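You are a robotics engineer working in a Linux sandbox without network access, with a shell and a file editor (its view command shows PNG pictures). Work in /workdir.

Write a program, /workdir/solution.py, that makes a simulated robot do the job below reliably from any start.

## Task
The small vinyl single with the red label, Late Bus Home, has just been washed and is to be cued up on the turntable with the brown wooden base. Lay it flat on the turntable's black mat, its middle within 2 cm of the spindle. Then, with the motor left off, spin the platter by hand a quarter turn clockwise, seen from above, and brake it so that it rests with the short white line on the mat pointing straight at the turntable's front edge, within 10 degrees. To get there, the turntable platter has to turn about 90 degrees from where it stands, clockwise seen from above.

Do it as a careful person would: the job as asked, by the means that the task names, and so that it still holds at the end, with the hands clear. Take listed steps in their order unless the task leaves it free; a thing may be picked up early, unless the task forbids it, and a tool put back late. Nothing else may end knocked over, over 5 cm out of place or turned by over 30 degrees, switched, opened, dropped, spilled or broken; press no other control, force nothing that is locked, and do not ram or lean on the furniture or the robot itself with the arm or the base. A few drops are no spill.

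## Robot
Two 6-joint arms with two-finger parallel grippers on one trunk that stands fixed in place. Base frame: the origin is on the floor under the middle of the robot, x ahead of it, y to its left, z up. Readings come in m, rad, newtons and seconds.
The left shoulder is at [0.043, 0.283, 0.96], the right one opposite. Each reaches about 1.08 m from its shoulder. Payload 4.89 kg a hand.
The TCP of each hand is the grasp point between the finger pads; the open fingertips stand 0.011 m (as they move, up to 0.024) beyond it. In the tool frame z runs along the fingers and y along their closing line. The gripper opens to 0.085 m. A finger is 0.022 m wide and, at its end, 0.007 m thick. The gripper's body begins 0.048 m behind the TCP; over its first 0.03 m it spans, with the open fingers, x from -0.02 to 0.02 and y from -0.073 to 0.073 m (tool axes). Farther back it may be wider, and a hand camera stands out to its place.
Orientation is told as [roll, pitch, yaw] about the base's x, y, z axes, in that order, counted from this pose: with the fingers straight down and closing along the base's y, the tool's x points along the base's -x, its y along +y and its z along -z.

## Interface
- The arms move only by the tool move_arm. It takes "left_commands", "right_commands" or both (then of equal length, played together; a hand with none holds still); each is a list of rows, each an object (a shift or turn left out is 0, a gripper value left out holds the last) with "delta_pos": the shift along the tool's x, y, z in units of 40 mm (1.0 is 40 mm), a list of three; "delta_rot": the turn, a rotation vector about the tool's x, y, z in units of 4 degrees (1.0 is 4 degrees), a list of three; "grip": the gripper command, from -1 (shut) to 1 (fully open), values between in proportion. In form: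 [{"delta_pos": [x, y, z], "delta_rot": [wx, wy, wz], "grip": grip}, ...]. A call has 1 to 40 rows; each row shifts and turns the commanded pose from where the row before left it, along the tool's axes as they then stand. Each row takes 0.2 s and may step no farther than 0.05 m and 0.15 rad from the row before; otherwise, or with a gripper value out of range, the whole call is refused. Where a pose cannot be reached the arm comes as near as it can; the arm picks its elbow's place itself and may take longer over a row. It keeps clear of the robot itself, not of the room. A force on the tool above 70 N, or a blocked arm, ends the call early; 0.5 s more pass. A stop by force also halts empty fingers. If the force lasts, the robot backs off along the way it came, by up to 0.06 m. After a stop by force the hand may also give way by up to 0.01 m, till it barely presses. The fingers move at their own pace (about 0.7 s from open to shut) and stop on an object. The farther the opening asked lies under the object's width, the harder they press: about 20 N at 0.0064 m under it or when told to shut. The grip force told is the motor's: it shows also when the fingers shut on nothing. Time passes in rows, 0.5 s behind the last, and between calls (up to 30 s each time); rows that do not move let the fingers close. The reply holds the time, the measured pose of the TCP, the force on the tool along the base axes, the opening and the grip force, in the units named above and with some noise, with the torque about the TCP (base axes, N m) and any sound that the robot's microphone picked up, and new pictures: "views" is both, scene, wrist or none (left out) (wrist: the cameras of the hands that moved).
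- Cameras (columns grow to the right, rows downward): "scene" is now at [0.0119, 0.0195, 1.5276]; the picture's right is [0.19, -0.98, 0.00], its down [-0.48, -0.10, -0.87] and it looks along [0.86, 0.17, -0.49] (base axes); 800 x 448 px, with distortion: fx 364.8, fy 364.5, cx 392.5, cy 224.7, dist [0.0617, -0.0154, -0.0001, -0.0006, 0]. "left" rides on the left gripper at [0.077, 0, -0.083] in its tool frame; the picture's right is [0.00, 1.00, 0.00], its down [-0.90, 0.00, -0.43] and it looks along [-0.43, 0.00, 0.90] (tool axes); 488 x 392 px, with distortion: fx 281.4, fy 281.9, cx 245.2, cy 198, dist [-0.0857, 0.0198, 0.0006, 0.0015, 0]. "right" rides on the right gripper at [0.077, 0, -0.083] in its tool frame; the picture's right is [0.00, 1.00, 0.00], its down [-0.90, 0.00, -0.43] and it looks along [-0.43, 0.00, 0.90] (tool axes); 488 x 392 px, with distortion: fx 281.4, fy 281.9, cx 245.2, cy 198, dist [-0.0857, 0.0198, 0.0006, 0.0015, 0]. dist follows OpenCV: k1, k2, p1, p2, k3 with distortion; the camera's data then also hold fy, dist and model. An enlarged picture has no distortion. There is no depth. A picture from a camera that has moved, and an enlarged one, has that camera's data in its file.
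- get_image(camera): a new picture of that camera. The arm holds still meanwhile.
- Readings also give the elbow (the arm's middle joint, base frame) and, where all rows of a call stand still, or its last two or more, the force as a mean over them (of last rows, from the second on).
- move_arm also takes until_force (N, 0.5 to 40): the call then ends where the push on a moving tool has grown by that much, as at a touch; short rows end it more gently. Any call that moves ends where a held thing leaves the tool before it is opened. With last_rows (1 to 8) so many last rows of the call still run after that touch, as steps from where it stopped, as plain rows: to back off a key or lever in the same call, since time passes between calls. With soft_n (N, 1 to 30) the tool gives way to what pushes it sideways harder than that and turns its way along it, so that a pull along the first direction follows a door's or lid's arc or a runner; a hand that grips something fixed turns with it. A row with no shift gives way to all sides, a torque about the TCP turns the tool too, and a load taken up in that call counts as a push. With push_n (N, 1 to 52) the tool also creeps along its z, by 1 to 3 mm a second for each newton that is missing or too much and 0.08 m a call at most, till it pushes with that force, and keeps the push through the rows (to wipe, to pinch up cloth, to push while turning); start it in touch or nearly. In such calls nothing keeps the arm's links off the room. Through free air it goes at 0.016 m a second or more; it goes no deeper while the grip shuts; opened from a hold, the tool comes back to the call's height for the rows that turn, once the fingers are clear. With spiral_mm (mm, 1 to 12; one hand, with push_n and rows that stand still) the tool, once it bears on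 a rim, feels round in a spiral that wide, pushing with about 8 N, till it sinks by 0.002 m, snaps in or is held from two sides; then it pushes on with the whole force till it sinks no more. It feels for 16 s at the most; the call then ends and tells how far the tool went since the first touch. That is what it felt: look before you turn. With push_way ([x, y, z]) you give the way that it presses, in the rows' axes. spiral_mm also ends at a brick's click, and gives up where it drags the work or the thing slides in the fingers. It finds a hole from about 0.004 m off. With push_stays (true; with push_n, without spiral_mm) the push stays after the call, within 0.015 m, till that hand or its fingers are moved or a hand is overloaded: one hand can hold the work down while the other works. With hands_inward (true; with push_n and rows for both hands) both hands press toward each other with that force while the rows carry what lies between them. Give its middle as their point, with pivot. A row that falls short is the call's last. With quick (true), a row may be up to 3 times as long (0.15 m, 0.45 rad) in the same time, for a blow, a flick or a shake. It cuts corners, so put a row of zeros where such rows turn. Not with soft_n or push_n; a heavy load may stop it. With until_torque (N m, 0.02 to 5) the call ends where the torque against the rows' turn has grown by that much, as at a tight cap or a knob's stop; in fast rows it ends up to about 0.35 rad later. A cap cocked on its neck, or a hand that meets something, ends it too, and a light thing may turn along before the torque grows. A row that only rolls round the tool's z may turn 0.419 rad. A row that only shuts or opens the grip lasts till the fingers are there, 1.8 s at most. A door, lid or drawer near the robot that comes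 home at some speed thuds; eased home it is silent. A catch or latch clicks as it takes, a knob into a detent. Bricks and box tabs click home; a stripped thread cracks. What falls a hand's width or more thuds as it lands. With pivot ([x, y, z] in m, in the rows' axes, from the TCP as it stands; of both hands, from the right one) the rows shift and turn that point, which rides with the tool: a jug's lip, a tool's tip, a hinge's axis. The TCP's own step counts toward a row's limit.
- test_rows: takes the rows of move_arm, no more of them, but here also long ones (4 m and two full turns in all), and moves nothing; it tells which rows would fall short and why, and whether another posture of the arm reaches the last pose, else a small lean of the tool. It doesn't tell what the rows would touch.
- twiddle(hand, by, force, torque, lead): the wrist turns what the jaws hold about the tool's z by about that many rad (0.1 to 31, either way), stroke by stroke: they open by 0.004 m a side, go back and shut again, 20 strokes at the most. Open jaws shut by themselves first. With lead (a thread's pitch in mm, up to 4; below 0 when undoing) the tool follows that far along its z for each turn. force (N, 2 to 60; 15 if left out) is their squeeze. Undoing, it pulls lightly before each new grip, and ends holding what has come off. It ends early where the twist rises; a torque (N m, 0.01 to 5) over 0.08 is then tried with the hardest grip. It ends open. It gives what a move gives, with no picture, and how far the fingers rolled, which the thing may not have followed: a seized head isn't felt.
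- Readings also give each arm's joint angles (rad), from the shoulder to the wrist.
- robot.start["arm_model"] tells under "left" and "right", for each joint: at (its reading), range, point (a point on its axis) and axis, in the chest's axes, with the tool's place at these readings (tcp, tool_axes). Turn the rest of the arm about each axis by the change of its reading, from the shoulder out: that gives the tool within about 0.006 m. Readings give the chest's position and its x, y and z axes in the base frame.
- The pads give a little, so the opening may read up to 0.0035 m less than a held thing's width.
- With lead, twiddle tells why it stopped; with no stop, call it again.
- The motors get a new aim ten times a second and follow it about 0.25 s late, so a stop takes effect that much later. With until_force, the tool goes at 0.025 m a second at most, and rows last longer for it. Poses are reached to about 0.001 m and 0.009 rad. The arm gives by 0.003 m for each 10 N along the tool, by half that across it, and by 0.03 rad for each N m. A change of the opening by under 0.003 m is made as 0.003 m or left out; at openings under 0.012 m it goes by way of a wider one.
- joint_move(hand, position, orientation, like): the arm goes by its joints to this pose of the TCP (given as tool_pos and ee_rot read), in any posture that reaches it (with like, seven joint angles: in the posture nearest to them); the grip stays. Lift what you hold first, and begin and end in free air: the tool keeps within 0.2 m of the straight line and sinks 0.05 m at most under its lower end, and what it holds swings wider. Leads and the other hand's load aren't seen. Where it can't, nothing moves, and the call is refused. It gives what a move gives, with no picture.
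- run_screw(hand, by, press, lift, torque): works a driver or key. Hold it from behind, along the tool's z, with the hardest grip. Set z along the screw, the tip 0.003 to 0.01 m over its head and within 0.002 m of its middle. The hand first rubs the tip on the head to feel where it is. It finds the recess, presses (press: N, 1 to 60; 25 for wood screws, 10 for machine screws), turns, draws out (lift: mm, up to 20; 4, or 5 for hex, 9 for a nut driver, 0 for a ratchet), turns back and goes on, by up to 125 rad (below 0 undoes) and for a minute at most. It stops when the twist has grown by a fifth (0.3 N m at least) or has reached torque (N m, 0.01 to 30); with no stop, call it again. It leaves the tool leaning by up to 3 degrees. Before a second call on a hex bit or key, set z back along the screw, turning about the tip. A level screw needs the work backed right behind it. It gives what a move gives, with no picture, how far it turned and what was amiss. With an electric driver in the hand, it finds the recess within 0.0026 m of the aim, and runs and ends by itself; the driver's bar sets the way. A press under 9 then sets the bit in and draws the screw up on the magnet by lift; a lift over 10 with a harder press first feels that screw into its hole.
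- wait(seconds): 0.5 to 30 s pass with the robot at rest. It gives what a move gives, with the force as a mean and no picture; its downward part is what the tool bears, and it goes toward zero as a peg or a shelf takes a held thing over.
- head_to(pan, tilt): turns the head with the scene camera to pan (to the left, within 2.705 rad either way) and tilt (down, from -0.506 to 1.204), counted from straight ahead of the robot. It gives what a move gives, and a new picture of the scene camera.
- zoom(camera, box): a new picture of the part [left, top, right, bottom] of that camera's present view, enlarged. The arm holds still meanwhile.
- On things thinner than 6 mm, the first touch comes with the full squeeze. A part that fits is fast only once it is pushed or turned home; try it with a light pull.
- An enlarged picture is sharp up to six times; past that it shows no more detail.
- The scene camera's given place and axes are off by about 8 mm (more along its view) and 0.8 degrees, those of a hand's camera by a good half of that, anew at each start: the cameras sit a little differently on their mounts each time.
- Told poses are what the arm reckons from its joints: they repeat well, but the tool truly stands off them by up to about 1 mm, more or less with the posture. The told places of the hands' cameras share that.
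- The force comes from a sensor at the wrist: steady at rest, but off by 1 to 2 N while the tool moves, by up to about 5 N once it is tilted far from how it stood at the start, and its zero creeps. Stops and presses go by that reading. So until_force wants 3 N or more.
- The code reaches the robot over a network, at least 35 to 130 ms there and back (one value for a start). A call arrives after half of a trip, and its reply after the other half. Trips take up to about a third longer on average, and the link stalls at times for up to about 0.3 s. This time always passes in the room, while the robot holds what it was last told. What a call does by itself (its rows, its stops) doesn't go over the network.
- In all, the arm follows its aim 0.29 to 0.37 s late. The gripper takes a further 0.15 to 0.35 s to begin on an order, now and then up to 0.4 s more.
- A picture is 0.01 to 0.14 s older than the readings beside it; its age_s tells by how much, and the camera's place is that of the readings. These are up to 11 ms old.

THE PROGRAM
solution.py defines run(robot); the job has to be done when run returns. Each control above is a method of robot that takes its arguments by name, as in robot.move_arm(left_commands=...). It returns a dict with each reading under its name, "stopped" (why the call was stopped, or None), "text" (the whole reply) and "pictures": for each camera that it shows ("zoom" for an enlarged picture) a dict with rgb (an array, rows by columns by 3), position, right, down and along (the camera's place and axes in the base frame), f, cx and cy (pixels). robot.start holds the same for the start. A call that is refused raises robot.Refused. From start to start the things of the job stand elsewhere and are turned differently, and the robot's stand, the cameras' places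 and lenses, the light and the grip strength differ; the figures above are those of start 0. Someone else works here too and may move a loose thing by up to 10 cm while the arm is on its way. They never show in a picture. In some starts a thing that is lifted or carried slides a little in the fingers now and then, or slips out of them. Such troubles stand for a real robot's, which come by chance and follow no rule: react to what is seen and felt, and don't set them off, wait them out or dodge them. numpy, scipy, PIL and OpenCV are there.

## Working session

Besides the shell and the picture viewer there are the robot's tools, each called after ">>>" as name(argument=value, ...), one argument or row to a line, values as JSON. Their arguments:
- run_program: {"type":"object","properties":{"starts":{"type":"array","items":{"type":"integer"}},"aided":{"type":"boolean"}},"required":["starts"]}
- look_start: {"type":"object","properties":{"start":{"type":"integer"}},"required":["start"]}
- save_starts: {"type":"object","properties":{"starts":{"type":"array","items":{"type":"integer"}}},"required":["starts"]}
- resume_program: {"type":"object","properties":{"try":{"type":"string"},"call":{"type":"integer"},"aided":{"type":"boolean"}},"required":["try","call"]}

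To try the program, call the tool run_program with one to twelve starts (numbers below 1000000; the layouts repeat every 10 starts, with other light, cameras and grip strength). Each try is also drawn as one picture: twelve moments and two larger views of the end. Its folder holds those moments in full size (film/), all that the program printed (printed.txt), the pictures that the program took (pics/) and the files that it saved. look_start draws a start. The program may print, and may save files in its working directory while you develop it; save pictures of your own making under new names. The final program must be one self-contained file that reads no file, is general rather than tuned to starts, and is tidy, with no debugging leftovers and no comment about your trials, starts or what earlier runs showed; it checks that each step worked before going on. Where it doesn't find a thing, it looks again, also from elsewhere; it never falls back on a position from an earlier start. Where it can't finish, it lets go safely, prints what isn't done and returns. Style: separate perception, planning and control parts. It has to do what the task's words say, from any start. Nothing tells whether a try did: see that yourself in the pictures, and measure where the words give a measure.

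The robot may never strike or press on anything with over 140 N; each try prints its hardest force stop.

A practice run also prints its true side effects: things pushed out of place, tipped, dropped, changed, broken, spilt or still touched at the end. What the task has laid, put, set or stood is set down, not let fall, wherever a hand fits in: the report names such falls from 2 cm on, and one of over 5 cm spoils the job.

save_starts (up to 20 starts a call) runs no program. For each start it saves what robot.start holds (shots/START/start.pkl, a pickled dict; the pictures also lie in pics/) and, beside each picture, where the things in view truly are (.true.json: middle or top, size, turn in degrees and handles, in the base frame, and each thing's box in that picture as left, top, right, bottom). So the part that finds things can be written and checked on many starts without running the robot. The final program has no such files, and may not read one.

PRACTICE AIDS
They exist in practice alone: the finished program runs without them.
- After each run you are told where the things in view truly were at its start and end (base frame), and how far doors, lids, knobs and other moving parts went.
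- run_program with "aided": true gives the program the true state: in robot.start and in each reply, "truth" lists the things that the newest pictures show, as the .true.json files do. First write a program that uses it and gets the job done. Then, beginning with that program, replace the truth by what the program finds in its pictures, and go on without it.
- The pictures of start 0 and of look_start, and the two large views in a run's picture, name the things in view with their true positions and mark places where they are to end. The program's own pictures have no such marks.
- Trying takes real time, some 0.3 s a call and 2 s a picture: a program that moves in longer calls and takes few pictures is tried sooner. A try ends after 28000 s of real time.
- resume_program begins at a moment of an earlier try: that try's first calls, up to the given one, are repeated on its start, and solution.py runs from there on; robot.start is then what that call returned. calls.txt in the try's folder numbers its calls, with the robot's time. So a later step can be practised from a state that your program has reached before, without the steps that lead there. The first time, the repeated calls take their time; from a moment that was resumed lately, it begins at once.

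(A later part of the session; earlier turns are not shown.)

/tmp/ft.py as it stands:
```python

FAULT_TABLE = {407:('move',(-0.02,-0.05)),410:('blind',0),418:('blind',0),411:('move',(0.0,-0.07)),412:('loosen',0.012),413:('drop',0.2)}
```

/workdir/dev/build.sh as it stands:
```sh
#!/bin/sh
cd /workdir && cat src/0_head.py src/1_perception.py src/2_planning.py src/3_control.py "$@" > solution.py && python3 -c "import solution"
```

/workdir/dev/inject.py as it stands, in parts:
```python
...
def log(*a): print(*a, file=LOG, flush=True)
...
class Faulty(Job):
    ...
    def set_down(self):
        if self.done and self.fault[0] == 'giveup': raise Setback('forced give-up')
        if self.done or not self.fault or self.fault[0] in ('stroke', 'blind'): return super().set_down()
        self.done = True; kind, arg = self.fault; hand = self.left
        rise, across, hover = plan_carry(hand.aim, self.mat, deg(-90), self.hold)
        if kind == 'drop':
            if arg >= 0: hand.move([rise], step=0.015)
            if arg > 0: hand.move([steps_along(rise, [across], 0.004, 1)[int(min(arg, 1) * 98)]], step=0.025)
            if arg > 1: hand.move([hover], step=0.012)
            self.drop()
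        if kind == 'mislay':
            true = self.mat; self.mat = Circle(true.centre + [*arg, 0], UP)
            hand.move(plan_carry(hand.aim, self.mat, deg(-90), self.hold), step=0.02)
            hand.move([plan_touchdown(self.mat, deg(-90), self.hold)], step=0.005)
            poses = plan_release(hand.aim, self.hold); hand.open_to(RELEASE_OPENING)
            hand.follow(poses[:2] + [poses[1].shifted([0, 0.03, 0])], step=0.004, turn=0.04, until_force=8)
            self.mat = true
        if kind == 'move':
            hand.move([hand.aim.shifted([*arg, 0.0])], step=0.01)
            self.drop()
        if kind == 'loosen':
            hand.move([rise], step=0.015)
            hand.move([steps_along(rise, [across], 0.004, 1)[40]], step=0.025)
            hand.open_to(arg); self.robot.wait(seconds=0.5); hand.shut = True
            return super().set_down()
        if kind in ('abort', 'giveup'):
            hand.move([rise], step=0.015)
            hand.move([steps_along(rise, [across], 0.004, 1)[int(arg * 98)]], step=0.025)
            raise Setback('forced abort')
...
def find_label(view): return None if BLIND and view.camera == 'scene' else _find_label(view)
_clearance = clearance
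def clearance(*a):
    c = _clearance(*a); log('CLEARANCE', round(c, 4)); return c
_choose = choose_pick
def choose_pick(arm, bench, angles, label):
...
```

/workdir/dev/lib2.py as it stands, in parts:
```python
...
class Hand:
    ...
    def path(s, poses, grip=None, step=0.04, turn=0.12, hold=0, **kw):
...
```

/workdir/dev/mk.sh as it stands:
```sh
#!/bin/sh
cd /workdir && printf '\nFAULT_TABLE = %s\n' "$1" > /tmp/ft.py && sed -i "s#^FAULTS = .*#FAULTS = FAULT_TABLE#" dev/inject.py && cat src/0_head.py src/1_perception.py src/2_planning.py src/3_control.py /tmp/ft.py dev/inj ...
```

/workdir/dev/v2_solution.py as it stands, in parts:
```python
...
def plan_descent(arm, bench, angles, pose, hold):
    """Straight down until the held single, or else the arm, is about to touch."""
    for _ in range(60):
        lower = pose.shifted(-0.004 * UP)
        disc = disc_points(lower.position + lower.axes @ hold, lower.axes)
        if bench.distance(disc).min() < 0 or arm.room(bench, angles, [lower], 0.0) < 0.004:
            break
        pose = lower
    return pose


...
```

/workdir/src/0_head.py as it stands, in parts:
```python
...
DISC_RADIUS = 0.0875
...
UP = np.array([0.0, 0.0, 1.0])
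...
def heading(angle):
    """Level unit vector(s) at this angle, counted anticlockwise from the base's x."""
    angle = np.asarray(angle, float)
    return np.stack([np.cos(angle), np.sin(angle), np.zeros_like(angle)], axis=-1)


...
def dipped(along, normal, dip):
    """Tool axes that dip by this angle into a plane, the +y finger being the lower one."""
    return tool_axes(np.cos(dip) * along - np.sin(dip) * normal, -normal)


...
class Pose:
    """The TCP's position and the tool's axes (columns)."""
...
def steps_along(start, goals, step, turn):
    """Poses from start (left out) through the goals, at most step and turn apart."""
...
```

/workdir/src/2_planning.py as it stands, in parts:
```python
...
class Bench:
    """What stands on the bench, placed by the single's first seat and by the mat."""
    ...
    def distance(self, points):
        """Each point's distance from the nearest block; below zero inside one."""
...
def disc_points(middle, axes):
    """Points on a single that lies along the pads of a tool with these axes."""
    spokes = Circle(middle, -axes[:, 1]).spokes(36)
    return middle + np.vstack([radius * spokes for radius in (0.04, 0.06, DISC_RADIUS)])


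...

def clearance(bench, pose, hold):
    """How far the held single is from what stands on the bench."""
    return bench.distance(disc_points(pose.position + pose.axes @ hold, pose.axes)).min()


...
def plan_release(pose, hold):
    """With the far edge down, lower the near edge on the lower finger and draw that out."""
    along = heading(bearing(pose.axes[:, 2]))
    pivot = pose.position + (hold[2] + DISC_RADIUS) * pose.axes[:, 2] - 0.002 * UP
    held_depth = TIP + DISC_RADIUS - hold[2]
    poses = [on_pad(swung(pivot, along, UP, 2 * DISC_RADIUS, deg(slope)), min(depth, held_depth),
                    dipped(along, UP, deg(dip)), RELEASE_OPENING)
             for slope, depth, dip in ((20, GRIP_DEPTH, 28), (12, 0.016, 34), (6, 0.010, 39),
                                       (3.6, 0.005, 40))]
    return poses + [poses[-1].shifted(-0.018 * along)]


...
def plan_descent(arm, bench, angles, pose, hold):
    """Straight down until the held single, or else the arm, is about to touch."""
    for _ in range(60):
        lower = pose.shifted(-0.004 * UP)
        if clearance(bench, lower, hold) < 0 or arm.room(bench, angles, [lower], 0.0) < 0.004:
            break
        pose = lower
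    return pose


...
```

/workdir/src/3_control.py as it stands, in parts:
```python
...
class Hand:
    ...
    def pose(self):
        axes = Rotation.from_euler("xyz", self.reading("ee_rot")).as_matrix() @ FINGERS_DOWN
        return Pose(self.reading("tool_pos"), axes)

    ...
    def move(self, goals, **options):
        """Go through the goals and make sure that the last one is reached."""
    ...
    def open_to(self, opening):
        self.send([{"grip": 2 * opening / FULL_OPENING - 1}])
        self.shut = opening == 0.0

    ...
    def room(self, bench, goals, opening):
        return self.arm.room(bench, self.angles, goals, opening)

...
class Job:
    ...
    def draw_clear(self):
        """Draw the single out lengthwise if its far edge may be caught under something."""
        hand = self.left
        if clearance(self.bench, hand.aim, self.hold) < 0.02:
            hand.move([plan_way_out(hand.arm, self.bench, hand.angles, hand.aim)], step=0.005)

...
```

```bash
cd /workdir && grep -v "zoom\|head_to\|get_image\|survey/move\|views_around\|search/" runs/014_start410/log.txt | cut -c1-200 | head -75
```

```text
park/move/follow 2.1 l [0.4494, 0.4801, 1.1996] [0.2, -0.4, 0.2] 0.0852 ([0.8, 0.22, 0.933], 0) 0.0 
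park/move/follow 4.6 r [0.4486, -0.4796, 1.2004] [0.0, 0.5, 0.2] 0.0852 ([0.8, 0.22, 0.933], 0) 0.0 
park/move/follow 19.7 l [0.4502, 0.4803, 1.1995] [0.6, 0.1, 0.0] 0.0852 ([0.8, 0.22, 0.933], 0) 0.0 
survey/survey/open_to 28.7 l [0.4502, 0.4803, 1.1995] [-0.2, -0.4, 0.0] 0.0852 ([0.8, 0.22, 0.933], 0) 0.0 
SURVEY [0.8   0.22  0.934] 0.4 [-0.005  0.005  1.   ] truth ([0.8, 0.22, 0.933], 0) mat [ 0.81  -0.18   0.914]
PICK (np.float64(-90.0), np.float64(25.0), np.float64(0.0023462566176390975))
lay_single/take/open_to 50.1 l [0.7914, 0.3714, 1.0408] [-2.2, -4.5, -1.8] 0.0224 ([0.8, 0.22, 0.933], 0) 0.0 
take/move/follow 52.0 l [0.7995, 0.3369, 0.9814] [-2.6, -4.6, -1.5] 0.0224 ([0.8, 0.22, 0.933], 0) 0.0 
lay_single/take/follow 54.3 l [0.7996, 0.3368, 0.9467] [-2.3, -4.8, -1.7] 0.0224 ([0.8, 0.22, 0.933], 0) 0.0 
take/move/follow 57.2 l [0.7997, 0.29, 0.9465] [-2.6, -4.7, -1.5] 0.0224 ([0.8, 0.218, 0.936], 4) 0.0 
take/move/follow 58.8 l [0.8008, 0.2908, 0.9596] [-2.8, -5.4, -2.3] 0.0224 ([0.8, 0.217, 0.939], 8) 0.0 
lay_single/take/open_to 60.6 l [0.8006, 0.2901, 0.9604] [-2.8, -5.5, -1.7] 0.0024 ([0.801, 0.215, 0.942], 14) 0.0 
take/move/follow 61.9 l [0.7998, 0.2901, 0.9899] [-2.8, -5.2, -3.1] 0.0024 ([0.799, 0.215, 0.971], 14) 0.0 
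CLEARANCE 0.0113
draw_clear/move/follow 64.8 l [0.7998, 0.3385, 1.0018] [-2.7, -5.7, -1.9] 0.0024 ([0.799, 0.259, 0.982], 14) 0.0 
set_down/move/follow 66.8 l [0.7991, 0.3373, 1.0589] [-2.8, -5.2, -2.6] 0.0024 ([0.799, 0.257, 1.033], 18) 0.0 
set_down/move/follow 71.3 l [0.8106, -0.1126, 1.068] [-2.5, -4.5, -2.4] 0.0024 ([0.81, -0.194, 1.029], 25) 0.0 
set_down/move/follow 73.0 l [0.8107, -0.1123, 1.008] [-2.0, -4.9, -1.4] 0.0 ([0.812, -0.215, 0.926], 7) 0.0 stopped in row 6 (left hand): the held thing left the tool; the comman
lay_single/clear_hands/open_to 74.5 l [0.8106, -0.1123, 1.0079] [-2.4, -4.8, -1.8] 0.022 ([0.812, -0.215, 0.926], 7) 0.0 
lay_single/clear_hands/follow 77.3 l [0.8104, -0.0668, 1.0288] [-2.6, -5.2, -2.3] 0.022 ([0.812, -0.215, 0.926], 7) 0.0 
park/move/follow 78.4 l [0.8106, -0.0669, 1.0701] [-2.5, -4.5, -2.1] 0.022 ([0.812, -0.215, 0.926], 7) 0.0 
park/move/follow 82.5 l [0.4488, 0.4796, 1.2002] [0.1, -0.1, -0.2] 0.022 ([0.812, -0.215, 0.926], 7) 0.0 
park/move/follow 102.3 l [0.4488, 0.4796, 1.2004] [0.2, 0.3, 0.0] 0.0852 ([0.812, -0.215, 0.926], 7) 0.0 
survey/survey/open_to 108.0 l [0.4488, 0.4798, 1.2001] [0.0, -0.2, 0.4] 0.0852 ([0.812, -0.215, 0.926], 7) 0.0 
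SURVEY [ 0.812 -0.216  0.927] 6.7 [ 0.014 -0.115  0.993] truth ([0.812, -0.215, 0.926], 7) mat [ 0.809 -0.18   0.914]
PICK (np.float64(-91.0), np.float64(39.0), np.float64(0.007046449171114411))
lay_single/take/open_to 126.0 l [0.8162, -0.0718, 1.0284] [-2.0, -4.1, -1.5] 0.0224 ([0.812, -0.215, 0.926], 7) 0.0 
take/move/follow 127.7 l [0.8115, -0.1082, 0.9902] [-1.6, -3.8, -1.4] 0.0224 ([0.82, -0.186, 0.927], 8) -0.0 
lay_single/clear_hands/follow 130.6 l [0.812, -0.0685, 1.0212] [-1.8, -4.1, -1.7] 0.0224 ([0.82, -0.186, 0.927], 8) -0.0 
park/move/follow 131.7 l [0.8119, -0.0688, 1.0706] [-2.1, -3.8, -1.8] 0.0224 ([0.82, -0.186, 0.927], 8) -0.0 
park/move/follow 135.8 l [0.4493, 0.4799, 1.1994] [0.1, -0.2, 0.1] 0.0224 ([0.82, -0.186, 0.927], 8) -0.0 
park/move/follow 155.8 l [0.4491, 0.4798, 1.1996] [0.3, 0.1, 0.3] 0.0852 ([0.82, -0.186, 0.927], 8) -0.0 
survey/survey/open_to 161.3 l [0.4496, 0.4797, 1.1996] [0.1, -0.1, -0.1] 0.0852 ([0.82, -0.186, 0.927], 8) -0.0 
SURVEY [ 0.821 -0.186  0.928] 7.0 [ 0.105 -0.063  0.992] truth ([0.82, -0.186, 0.927], 8) mat [ 0.809 -0.18   0.914]
PICK (np.float64(-94.0), np.float64(35.0), np.float64(0.0038523235169554138))
lay_single/take/open_to 179.3 l [0.8222, -0.0422, 1.03] [-2.4, -4.0, -1.5] 0.022 ([0.82, -0.186, 0.927], 8) -0.0 
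take/move/follow 181.1 l [0.8254, -0.0763, 0.986] [-2.3, -4.3, -1.3] 0.022 ([0.82, -0.186, 0.927], 8) -0.0 
lay_single/take/follow 183.3 l [0.8225, -0.0736, 0.9518] [-2.5, -4.4, -1.4] 0.022 ([0.82, -0.186, 0.927], 8) -0.0 
take/move/follow 186.0 l [0.8217, -0.1188, 0.9485] [-2.1, -4.0, -1.7] 0.022 ([0.82, -0.202, 0.927], 8) -0.0 
take/move/follow 188.3 l [0.8254, -0.127, 0.986] [-2.6, -4.3, -1.7] 0.022 ([0.822, -0.21, 0.944], 20) -0.0 
lay_single/take/open_to 189.9 l [0.8257, -0.1268, 0.9859] [-2.7, -4.6, -0.8] 0.0024 ([0.823, -0.212, 0.949], 24) -0.2 
take/move/follow 191.0 l [0.8256, -0.1267, 1.0152] [-2.6, -4.3, -2.2] 0.0024 ([0.822, -0.211, 0.977], 25) -0.2 
CLEARANCE 0.0304
set_down/move/follow 193.1 l [0.8253, -0.1231, 1.0648] [-2.7, -4.9, -2.3] 0.0024 ([0.822, -0.211, 1.036], 18) -0.2 
set_down/move/follow 194.4 l [0.8078, -0.1042, 1.0752] [-2.4, -4.8, -2.4] 0.0024 ([0.809, -0.189, 1.036], 25) -0.2 
set_down/move/follow 196.3 l [0.808, -0.1036, 1.0144] [-2.5, -4.7, -1.5] 0.0024 ([0.809, -0.188, 0.975], 25) -0.2 
set_down/move/follow 198.2 l [0.809, -0.104, 0.9942] [-2.5, -4.4, -1.8] 0.0024 ([0.81, -0.188, 0.955], 25) -0.2 
set_down/release/open_to 199.5 l [0.809, -0.1041, 0.9942] [-2.3, -4.6, -1.4] 0.016 ([0.81, -0.188, 0.95], 23) -0.2 
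set_down/release/follow 204.3 l [0.8096, -0.0661, 0.946] [-1.7, -3.9, -1.4] 0.016 ([0.81, -0.182, 0.915], 0) -0.2 
park/move/follow 206.2 l [0.809, -0.0659, 1.072] [-2.0, -4.1, -1.5] 0.016 ([0.81, -0.182, 0.915], 0) -0.2 
park/move/follow 210.3 l [0.4507, 0.4803, 1.1998] [0.5, -0.5, 0.4] 0.016 ([0.81, -0.182, 0.915], 0) -0.2 
stroke/touch_mat/open_to 212.9 r [0.4493, -0.4797, 1.2001] [0.2, -0.1, -0.1] 0.0 ([0.81, -0.182, 0.915], 0) -0.2 
touch_mat/move/follow 216.2 r [0.7145, -0.2405, 0.9489] [0.5, -0.3, 0.4] 0.0 ([0.81, -0.182, 0.915], 0) -0.2 
stroke/touch_mat/follow 218.7 r [0.7143, -0.2401, 0.9377] [0.3, -0.1, 1.1] 0.0 ([0.81, -0.182, 0.915], 0) -0.2 stopped in row 9 (right hand): the force on the tool changed by as muc
stroke/stroke/follow 220.0 r [0.7143, -0.2401, 0.9376] [-1.1, -0.6, 6.8] 0.0 ([0.81, -0.182, 0.915], 0) -0.2 
stroke/stroke/follow 227.8 r [0.7491, -0.0852, 0.9377] [0.4, -0.9, 6.2] 0.0 ([0.808, -0.18, 0.915], 0) 89.1 
stroke/move/follow 229.5 r [0.7486, -0.0854, 0.9459] [0.3, 0.0, -0.6] 0.0 ([0.808, -0.18, 0.915], 0) 88.8 
stroke/move/follow 230.6 r [0.7488, -0.0854, 0.9495] [0.3, -0.1, -0.3] 0.0 ([0.808, -0.18, 0.915], 0) 88.8 
park/move/follow 232.3 r [0.7496, -0.0847, 1.0704] [0.5, 0.1, -0.5] 0.0 ([0.808, -0.18, 0.915], 0) 88.8 
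park/move/follow 235.7 r [0.452, -0.4794, 1.2024] [0.4, -0.1, -0.1] 0.0 ([0.808, -0.18, 0.915], 0) 88.8 
park/move/follow 236.6 r [0.4501, -0.4802, 1.1999] [-0.3, -0.2, 0.1] 0.0 ([0.808, -0.18, 0.915], 0) 88.8 
_run_module_as_main/_run_code/turn_platter 239.3 wait ([0.808, -0.18, 0.915], 0) 88.8 
```

```bash
cd /workdir && for s in 407 412; do echo == $s; grep -v "zoom\|head_to\|get_image\|survey/move\|views_around\|search/" runs/014_start$s/log.txt | cut -c1-190 | sed -n '12,44p'; done
```

```text
== 407
take/move/follow 37.8 l [0.801, 0.2394, 0.9917] [0.4, 1.6, -0.9] 0.0025 ([0.8, 0.164, 0.972], 14) 0.0 
set_down/move/follow 39.7 l [0.7816, 0.189, 0.9919] [1.0, 2.1, 1.1] 0.0025 ([0.78, 0.114, 0.974], 13) 0.0 
set_down/drop/open_to 41.3 l [0.7817, 0.1888, 0.9915] [0.6, 1.5, -0.6] 0.0505 ([0.781, 0.117, 0.962], 5) 0.0 
lay_single/set_down/drop 42.9 wait ([0.781, 0.117, 0.962], 5) 0.0 
set_down/drop/follow 44.0 l [0.7818, 0.228, 1.0013] [0.4, 1.4, -1.2] 0.0505 ([0.78, 0.142, 0.946], 20) 0.0 
set_down/drop/open_to 45.7 l [0.7818, 0.2282, 1.0011] [0.6, 1.3, -0.7] 0.002 ([0.78, 0.129, 0.974], 15) 0.0 
CLEARANCE 0.0242
set_down/move/follow 47.9 l [0.7805, 0.2265, 1.0677] [0.3, 1.5, -1.7] 0.0025 ([0.779, 0.129, 1.034], 19) 0.0 
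set_down/move/follow 51.6 l [0.8126, -0.1447, 1.0791] [0.2, 1.6, -0.9] 0.0025 ([0.811, -0.237, 1.033], 27) 0.0 
set_down/move/follow 53.6 l [0.813, -0.1449, 1.0183] [0.4, 1.5, -0.1] 0.0025 ([0.812, -0.237, 0.972], 27) 0.0 
set_down/move/follow 55.2 l [0.816, -0.1484, 0.9974] [0.1, 1.4, -0.1] 0.0 ([0.813, -0.25, 0.927], 8) -0.0 stopped in row 5 (left hand): the held thing left the tool; the comman
lay_single/clear_hands/open_to 56.7 l [0.8158, -0.1484, 0.997] [0.0, 1.4, 0.0] 0.022 ([0.813, -0.25, 0.927], 8) -0.0 
lay_single/clear_hands/follow 59.6 l [0.8159, -0.1027, 1.0177] [0.3, 0.6, -0.6] 0.022 ([0.813, -0.25, 0.927], 8) -0.0 
park/move/follow 61.0 l [0.8158, -0.103, 1.07] [-0.1, 1.6, -0.8] 0.022 ([0.813, -0.25, 0.927], 8) -0.0 
park/move/follow 65.3 l [0.4495, 0.4786, 1.2001] [0.6, 0.1, -0.4] 0.022 ([0.813, -0.25, 0.927], 8) -0.0 
survey/survey/open_to 68.6 l [0.4501, 0.4789, 1.2004] [0.6, -0.1, -0.3] 0.0853 ([0.813, -0.25, 0.927], 8) -0.0 
SURVEY [ 0.814 -0.25   0.928] 7.6 [-0.001 -0.132  0.991] truth ([0.813, -0.25, 0.927], 8) mat [ 0.81  -0.23   0.915]
PICK (np.float64(-90.0), np.float64(40.0), np.float64(0.008701056726880596))
lay_single/take/open_to 83.0 l [0.8187, -0.1058, 1.0286] [-0.2, 0.9, -0.3] 0.0225 ([0.813, -0.25, 0.927], 8) -0.0 
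take/move/follow 84.7 l [0.8144, -0.1438, 0.9933] [0.8, 1.0, -0.1] 0.0225 ([0.813, -0.25, 0.927], 8) -0.0 
lay_single/take/follow 86.9 l [0.8144, -0.1395, 0.9587] [0.3, 0.6, 0.0] 0.0225 ([0.813, -0.25, 0.927], 8) -0.0 
take/move/follow 89.7 l [0.8146, -0.184, 0.9532] [0.1, 1.3, -0.5] 0.0225 ([0.813, -0.273, 0.926], 7) -0.0 
take/move/follow 92.2 l [0.8141, -0.1963, 0.9943] [0.5, 1.6, -0.8] 0.0225 ([0.813, -0.285, 0.946], 21) -0.0 
lay_single/take/open_to 93.7 l [0.8141, -0.1964, 0.9944] [0.5, 1.4, -0.4] 0.0025 ([0.813, -0.289, 0.95], 24) -0.0 
take/move/follow 95.1 l [0.8143, -0.1961, 1.0238] [0.7, 1.1, -0.6] 0.002 ([0.813, -0.285, 0.973], 29) -0.0 
CLEARANCE 0.0302
set_down/move/follow 97.1 l [0.8143, -0.1887, 1.0663] [0.4, 1.1, -1.5] 0.0025 ([0.813, -0.285, 1.032], 19) -0.0 
set_down/move/follow 98.4 l [0.8149, -0.1469, 1.078] [0.5, 1.0, -1.1] 0.0025 ([0.813, -0.238, 1.032], 26) -0.0 
set_down/move/follow 100.3 l [0.815, -0.1472, 1.0168] [0.5, 1.3, -0.4] 0.0025 ([0.813, -0.239, 0.971], 27) -0.0 
set_down/move/follow 102.2 l [0.817, -0.148, 0.9969] [0.4, 1.5, -0.1] 0.002 ([0.815, -0.24, 0.952], 25) -0.0 
set_down/move/follow 103.8 l [0.8134, -0.1462, 0.998] [0.8, 1.4, -0.4] 0.002 ([0.812, -0.238, 0.953], 26) 0.0 
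set_down/release/open_to 105.3 l [0.8135, -0.1462, 0.9979] [0.7, 1.2, -0.5] 0.016 ([0.812, -0.237, 0.95], 23) 0.0 
set_down/release/follow 110.2 l [0.8138, -0.1146, 0.9451] [0.2, 0.8, -0.6] 0.016 ([0.811, -0.232, 0.915], 0) 0.0 
== 412
take/move/follow 38.1 l [0.7997, 0.2897, 0.9912] [-2.4, 0.2, 0.7] 0.0024 ([0.8, 0.214, 0.972], 14) 0.0 
set_down/move/follow 39.8 l [0.7995, 0.2883, 1.0576] [-2.4, -0.3, 0.3] 0.0024 ([0.799, 0.214, 1.034], 18) 0.0 
set_down/move/follow 41.9 l [0.8027, 0.1253, 1.0618] [-1.8, 0.0, 0.7] 0.0024 ([0.803, 0.042, 1.031], 21) 0.0 
lay_single/set_down/open_to 43.2 l [0.8027, 0.1254, 1.0618] [-1.8, 0.0, 1.3] 0.012 ([0.814, 0.029, 0.897], 62) 0.0 
_run_code/lay_single/set_down 44.3 wait ([0.814, 0.029, 0.897], 62) 0.0 
CLEARANCE 0.0597
measure_hold/holds/open_to 45.6 l [0.8027, 0.1254, 1.0618] [-1.7, 0.2, 1.1] 0.0 ([0.814, 0.029, 0.897], 62) 0.0 
lay_single/clear_hands/open_to 47.1 l [0.8027, 0.1254, 1.0618] [-1.7, 0.0, 1.2] 0.0221 ([0.814, 0.029, 0.897], 62) 0.0 
lay_single/clear_hands/follow 49.8 l [0.8026, 0.172, 1.079] [-2.2, -0.1, 0.9] 0.0221 ([0.814, 0.029, 0.897], 62) 0.0 
park/move/follow 53.1 l [0.449, 0.4794, 1.1994] [0.3, 0.2, -0.5] 0.0221 ([0.814, 0.029, 0.897], 62) 0.0 
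survey/survey/open_to 57.0 l [0.4489, 0.4794, 1.1996] [0.2, 0.2, -0.4] 0.0852 ([0.814, 0.029, 0.897], 62) 0.0 
SURVEY [0.814 0.027 0.895] 62.3 [ 0.001 -0.885  0.465] truth ([0.814, 0.029, 0.897], 62) mat [ 0.809 -0.18   0.913]
PICK (np.float64(-90.0), np.float64(82.0), np.float64(0.002504722294864695))
lay_single/take/open_to 71.5 l [0.7685, 0.1172, 1.0391] [-1.5, 0.7, 0.5] 0.0216 ([0.814, 0.029, 0.897], 62) 0.0 
take/move/follow 74.2 l [0.8137, 0.0415, 1.0217] [-0.1, 0.6, 0.1] 0.0216 ([0.814, 0.029, 0.897], 62) 0.0 
lay_single/take/follow 76.6 l [0.814, 0.0715, 1.0058] [-0.6, -0.1, 0.1] 0.0216 ([0.814, 0.029, 0.897], 62) 0.0 
take/move/follow 79.3 l [0.8142, 0.0489, 0.9637] [-0.3, 0.2, 0.1] 0.0216 ([0.821, 0.025, 0.897], 65) 0.0 
take/move/follow 80.8 l [0.8139, 0.038, 0.9705] [-0.6, 0.7, -0.3] 0.0216 ([0.821, 0.021, 0.899], 69) 0.0 
lay_single/take/open_to 82.6 l [0.814, 0.0385, 0.9702] [-0.1, 2.2, 0.3] 0.0024 ([0.821, 0.016, 0.901], 73) 0.0 
take/move/follow 83.9 l [0.8142, 0.04, 0.9995] [-0.1, 4.2, -1.0] 0.0029 ([0.821, 0.019, 0.93], 74) 0.0 
CLEARANCE -0.0016
draw_clear/move/follow 86.6 l [0.8142, 0.0548, 1.0474] [-0.3, 0.1, -0.6] 0.0019 ([0.821, 0.031, 0.979], 71) 0.0 
set_down/move/follow 92.2 l [0.8136, 0.102, 1.0564] [-2.2, 0.0, 0.8] 0.0019 ([0.821, 0.032, 1.034], 18) 0.0 
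set_down/move/follow 94.8 l [0.8007, -0.1198, 1.0642] [-2.0, -0.3, 0.0] 0.0019 ([0.808, -0.186, 1.034], 25) 0.0 
set_down/move/follow 96.7 l [0.8009, -0.1196, 1.0037] [-2.0, 0.3, 0.7] 0.0019 ([0.808, -0.186, 0.974], 25) 0.0 
set_down/move/follow 98.6 l [0.8032, -0.1219, 0.9831] [-1.4, 0.5, 0.5] 0.0019 ([0.81, -0.189, 0.953], 25) 0.0 
set_down/release/open_to 100.0 l [0.8033, -0.1219, 0.9831] [-1.7, 0.3, 0.6] 0.0161 ([0.81, -0.187, 0.948], 23) 0.0 
set_down/release/follow 104.9 l [0.8035, -0.0655, 0.943] [-1.4, 0.2, 0.2] 0.0161 ([0.81, -0.178, 0.915], 0) 0.0 
park/move/follow 106.8 l [0.8033, -0.0654, 1.0703] [-0.9, 0.0, 0.4] 0.0161 ([0.81, -0.178, 0.915], 0) 0.0 
park/move/follow 111.0 l [0.4484, 0.4791, 1.1997] [0.8, 0.4, 0.2] 0.0161 ([0.81, -0.178, 0.915], 0) 0.0 
stroke/touch_mat/open_to 113.7 r [0.4501, -0.4799, 1.1999] [0.6, -0.2, -0.1] 0.0 ([0.81, -0.178, 0.915], 0) 0.0 
touch_mat/move/follow 116.9 r [0.7148, -0.2399, 0.9468] [0.2, 0.0, 0.3] 0.0 ([0.81, -0.178, 0.915], 0) 0.0 
stroke/touch_mat/follow 119.0 r [0.7147, -0.2401, 0.9376] [0.2, -0.5, 0.8] 0.0 ([0.81, -0.178, 0.915], 0) 0.0 stopped in row 8 (right hand): the force on the tool changed by as muc
```

```bash
cd /workdir && grep -v "zoom\|head_to\|get_image\|survey/move\|views_around\|search/" runs/014_start418/log.txt | cut -c1-150 | sed -n '12,20p'; python3 - <<'EOF'
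import sys; sys.path.insert(0,'/workdir/dev')
import numpy as np, importlib.util
src=''.join(open(f'/workdir/src/{n}').read() for n in ('0_head.py','1_perception.py','2_planning.py'))
import types; m=types.ModuleType('m'); sys.modules['m']=m; exec(src,m.__dict__)
b=m.Bench(np.array([.8,.22,.932]),np.array([.81,-.18,.914]),np.pi)
ax=m.dipped(m.heading(-np.pi/2),m.UP,np.radians(14)); hold=np.array([0,0,.0775])
for back in (0,.025,.05):
    p=m.Pose(np.array([.8,.29,.99])-back*ax[:,2],ax)
    pts=m.disc_points(p.position+ax@hold,ax); d=b.distance(pts)
    print(back,d.min().round(4),pts[d.argmin()].round(3),'far edge',b.distance((p.position+.165*ax[:,2])[None]).round(4))
EOF
```

```text
lay_single/take/open_to 59.9 l [0.8512, 0.2409, 0.9611] [-1.8, -1.9, 1.7] 0.0026 ([0.85, 0.165, 0.942], 14) 0.0 
take/move/follow 61.1 l [0.8507, 0.241, 0.9912] [-1.2, -1.5, 0.6] 0.0026 ([0.849, 0.165, 0.972], 14) 0.0 
CLEARANCE 0.0108
draw_clear/move/follow 64.0 l [0.8506, 0.2888, 1.0029] [-1.8, -2.0, 0.9] 0.0026 ([0.849, 0.213, 0.984], 14) 0.0 
set_down/move/follow 66.0 l [0.8512, 0.2871, 1.0586] [-1.7, -1.9, 1.1] 0.0026 ([0.849, 0.212, 1.034], 18) 0.0 
set_down/move/follow 70.5 l [0.8622, -0.1666, 1.0671] [-1.0, -1.6, 0.9] 0.0026 ([0.859, -0.246, 1.03], 25) 0.0 
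set_down/move/follow 72.4 l [0.8624, -0.1667, 1.006] [-1.0, -2.0, 1.3] 0.0026 ([0.859, -0.246, 0.969], 25) 0.0 
set_down/move/follow 74.2 l [0.8676, -0.1612, 0.9891] [-1.2, -1.7, 1.9] 0.0026 ([0.865, -0.241, 0.952], 25) -0.0 
set_down/release/open_to 75.8 l [0.8677, -0.161, 0.989] [-1.1, -1.4, 1.4] 0.016 ([0.865, -0.24, 0.948], 22) -0.2 
0 0.0108 [0.856 0.28  0.987] far edge [0.0331]
0.025 -0.0011 [0.867 0.294 0.991] far edge [0.0332]
0.05 -0.0014 [0.882 0.292 0.991] far edge [0.0302]
```

```bash
cd /workdir && python3 - <<'EOF'
import re,glob,numpy as np
for f in sorted(glob.glob('runs/01[0134]_*/log.txt')):
    seq=[]
    for l in open(f):
        m=re.match(r'(\S+) ([\d.]+) l \[(.*?)\] \[.*?\] ([\d.]+) \(\[(.*?)\], (\d+)\)',l)
        if not m: continue
        w=float(m[4])
        if 0.001<w<0.01:
            p=np.array(eval(m[3])); c=np.array(eval(m[5])); seq.append(f'{np.linalg.norm(p-c)*1000:.0f}'+('!' if w>0.0035 else ''))
        elif seq and seq[-1]!='|': seq.append('|')
    print(f[5:17],' '.join(seq))
EOF
```

```text
010_start200 78 79! 79 90 90 |
010_start201 78 77 77 | 80 80 82 82 82 82 |
010_start202 77 77 78 77 | 73 73 73 73 72 72 |
010_start203 78 77 77 77 | 75 75 75 74 75 75 |
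010_start204 78 78 78 79 |
010_start205 79 79 84 91 |
010_start206 79 79 79 79 79 |
010_start207 79 79 79 79 |
010_start208 78 79 79 79 |
011_start200 79 78 78 78 78 78 |
011_start204 79 79 79 79 |
011_start206 79 79 79 79 79 |
011_start208 79 78 82 82 | 93 92 92 92 92 93 95 95 95 |
011_start209 79 79 | 79 79 79 79 79 78 79 |
013_start400 79 80 80 80 80 86 91 90 |
013_start401 78 79 79 80 80 |
013_start402 78 77 77 77 78 |
013_start403 79 78 79 78 78 78 |
013_start404 77 77 77 80 80 80 |
013_start405 78 77 77 | 91 92 91 96 96 97 97 |
013_start406 78 78 78 79! | 79 78 79 78 78 78 |
013_start407 78 78 79 | 96 97 97 97 97 97! 97! 96! 96! 96! 97! |
014_start407 78 78 77 | 103 103 103 103 | 103 102 102 102 103 102 102 |
014_start410 77 77 82 84 90 | 93 93 93 93 93 93 |
014_start411 80 80 64 55 | 78 78 78 77 78 78 78 |
014_start412 78 78 78 89 | 73 73 73 74 73 73 74 |
014_start413 77 77 81 80 | 87! 87! 87! 87! 87! 88 87 85 86 86 |
014_start418 78 78 78 79 88 88 88 |
```

```bash
cd /workdir && python3 - <<'EOF'
def sub(path, pairs):
    s = open(path).read()
    for a, b in pairs:
        assert s.count(a) == 1, a
        s = s.replace(a, b)
    open(path, 'w').write(s)
sub('src/2_planning.py', [
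('''def clearance(bench, pose, hold):
    """How far the held single is from what stands on the bench."""
    return bench.distance(disc_points(pose.position + pose.axes @ hold, pose.axes)).min()
''', '''def far_edge_of(pose, hold):
    """Where the held single ends, straight ahead of the fingers."""
    return pose.position + (hold[2] + DISC_RADIUS) * pose.axes[:, 2]
'''),
('''    pivot = pose.position + (hold[2] + DISC_RADIUS) * pose.axes[:, 2] - 0.002 * UP
''', '''    pivot = far_edge_of(pose, hold) - 0.002 * UP
'''),
('''        if clearance(bench, lower, hold) < 0 or arm.room(bench, angles, [lower], 0.0) < 0.004:
''', '''        disc = disc_points(lower.position + lower.axes @ hold, lower.axes)
        if bench.distance(disc).min() < 0 or arm.room(bench, angles, [lower], 0.0) < 0.004:
'''),
])
sub('src/3_control.py', [
('''        if clearance(self.bench, hand.aim, self.hold) < 0.02:
''', '''        if self.bench.distance(far_edge_of(hand.aim, self.hold)[None])[0] < 0.015:
'''),
])
sub('dev/inject.py', [
('''_clearance = clearance
def clearance(*a):
    c = _clearance(*a); log('CLEARANCE', round(c, 4)); return c
''', ''),
('''            hand.move([rise], step=0.015)
            hand.move([steps_along(rise, [across], 0.004, 1)[40]], step=0.025)
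            hand.open_to(arg); self''', '''            hand.move([rise], step=0.015)
            way = steps_along(rise, [across], 0.004, 1)
            hand.move([way[int(arg * (len(way) - 1))]], step=0.025)
            hand.open_to(0.012); self'''),
])
EOF
sh dev/build.sh && echo ok
```

```text
ok
```

```bash
cd /workdir && sh dev/mk.sh "{420:('loosen',0.08),421:('loosen',0.2),422:('loosen',0.3),423:('loosen',0.48),424:('loosen',0.55),425:('loosen',0.62),426:('loosen',0.7),427:('loosen',0.78),428:('loosen',0.88),429:('loosen',1.0)}" && echo built
```

```text
built
```

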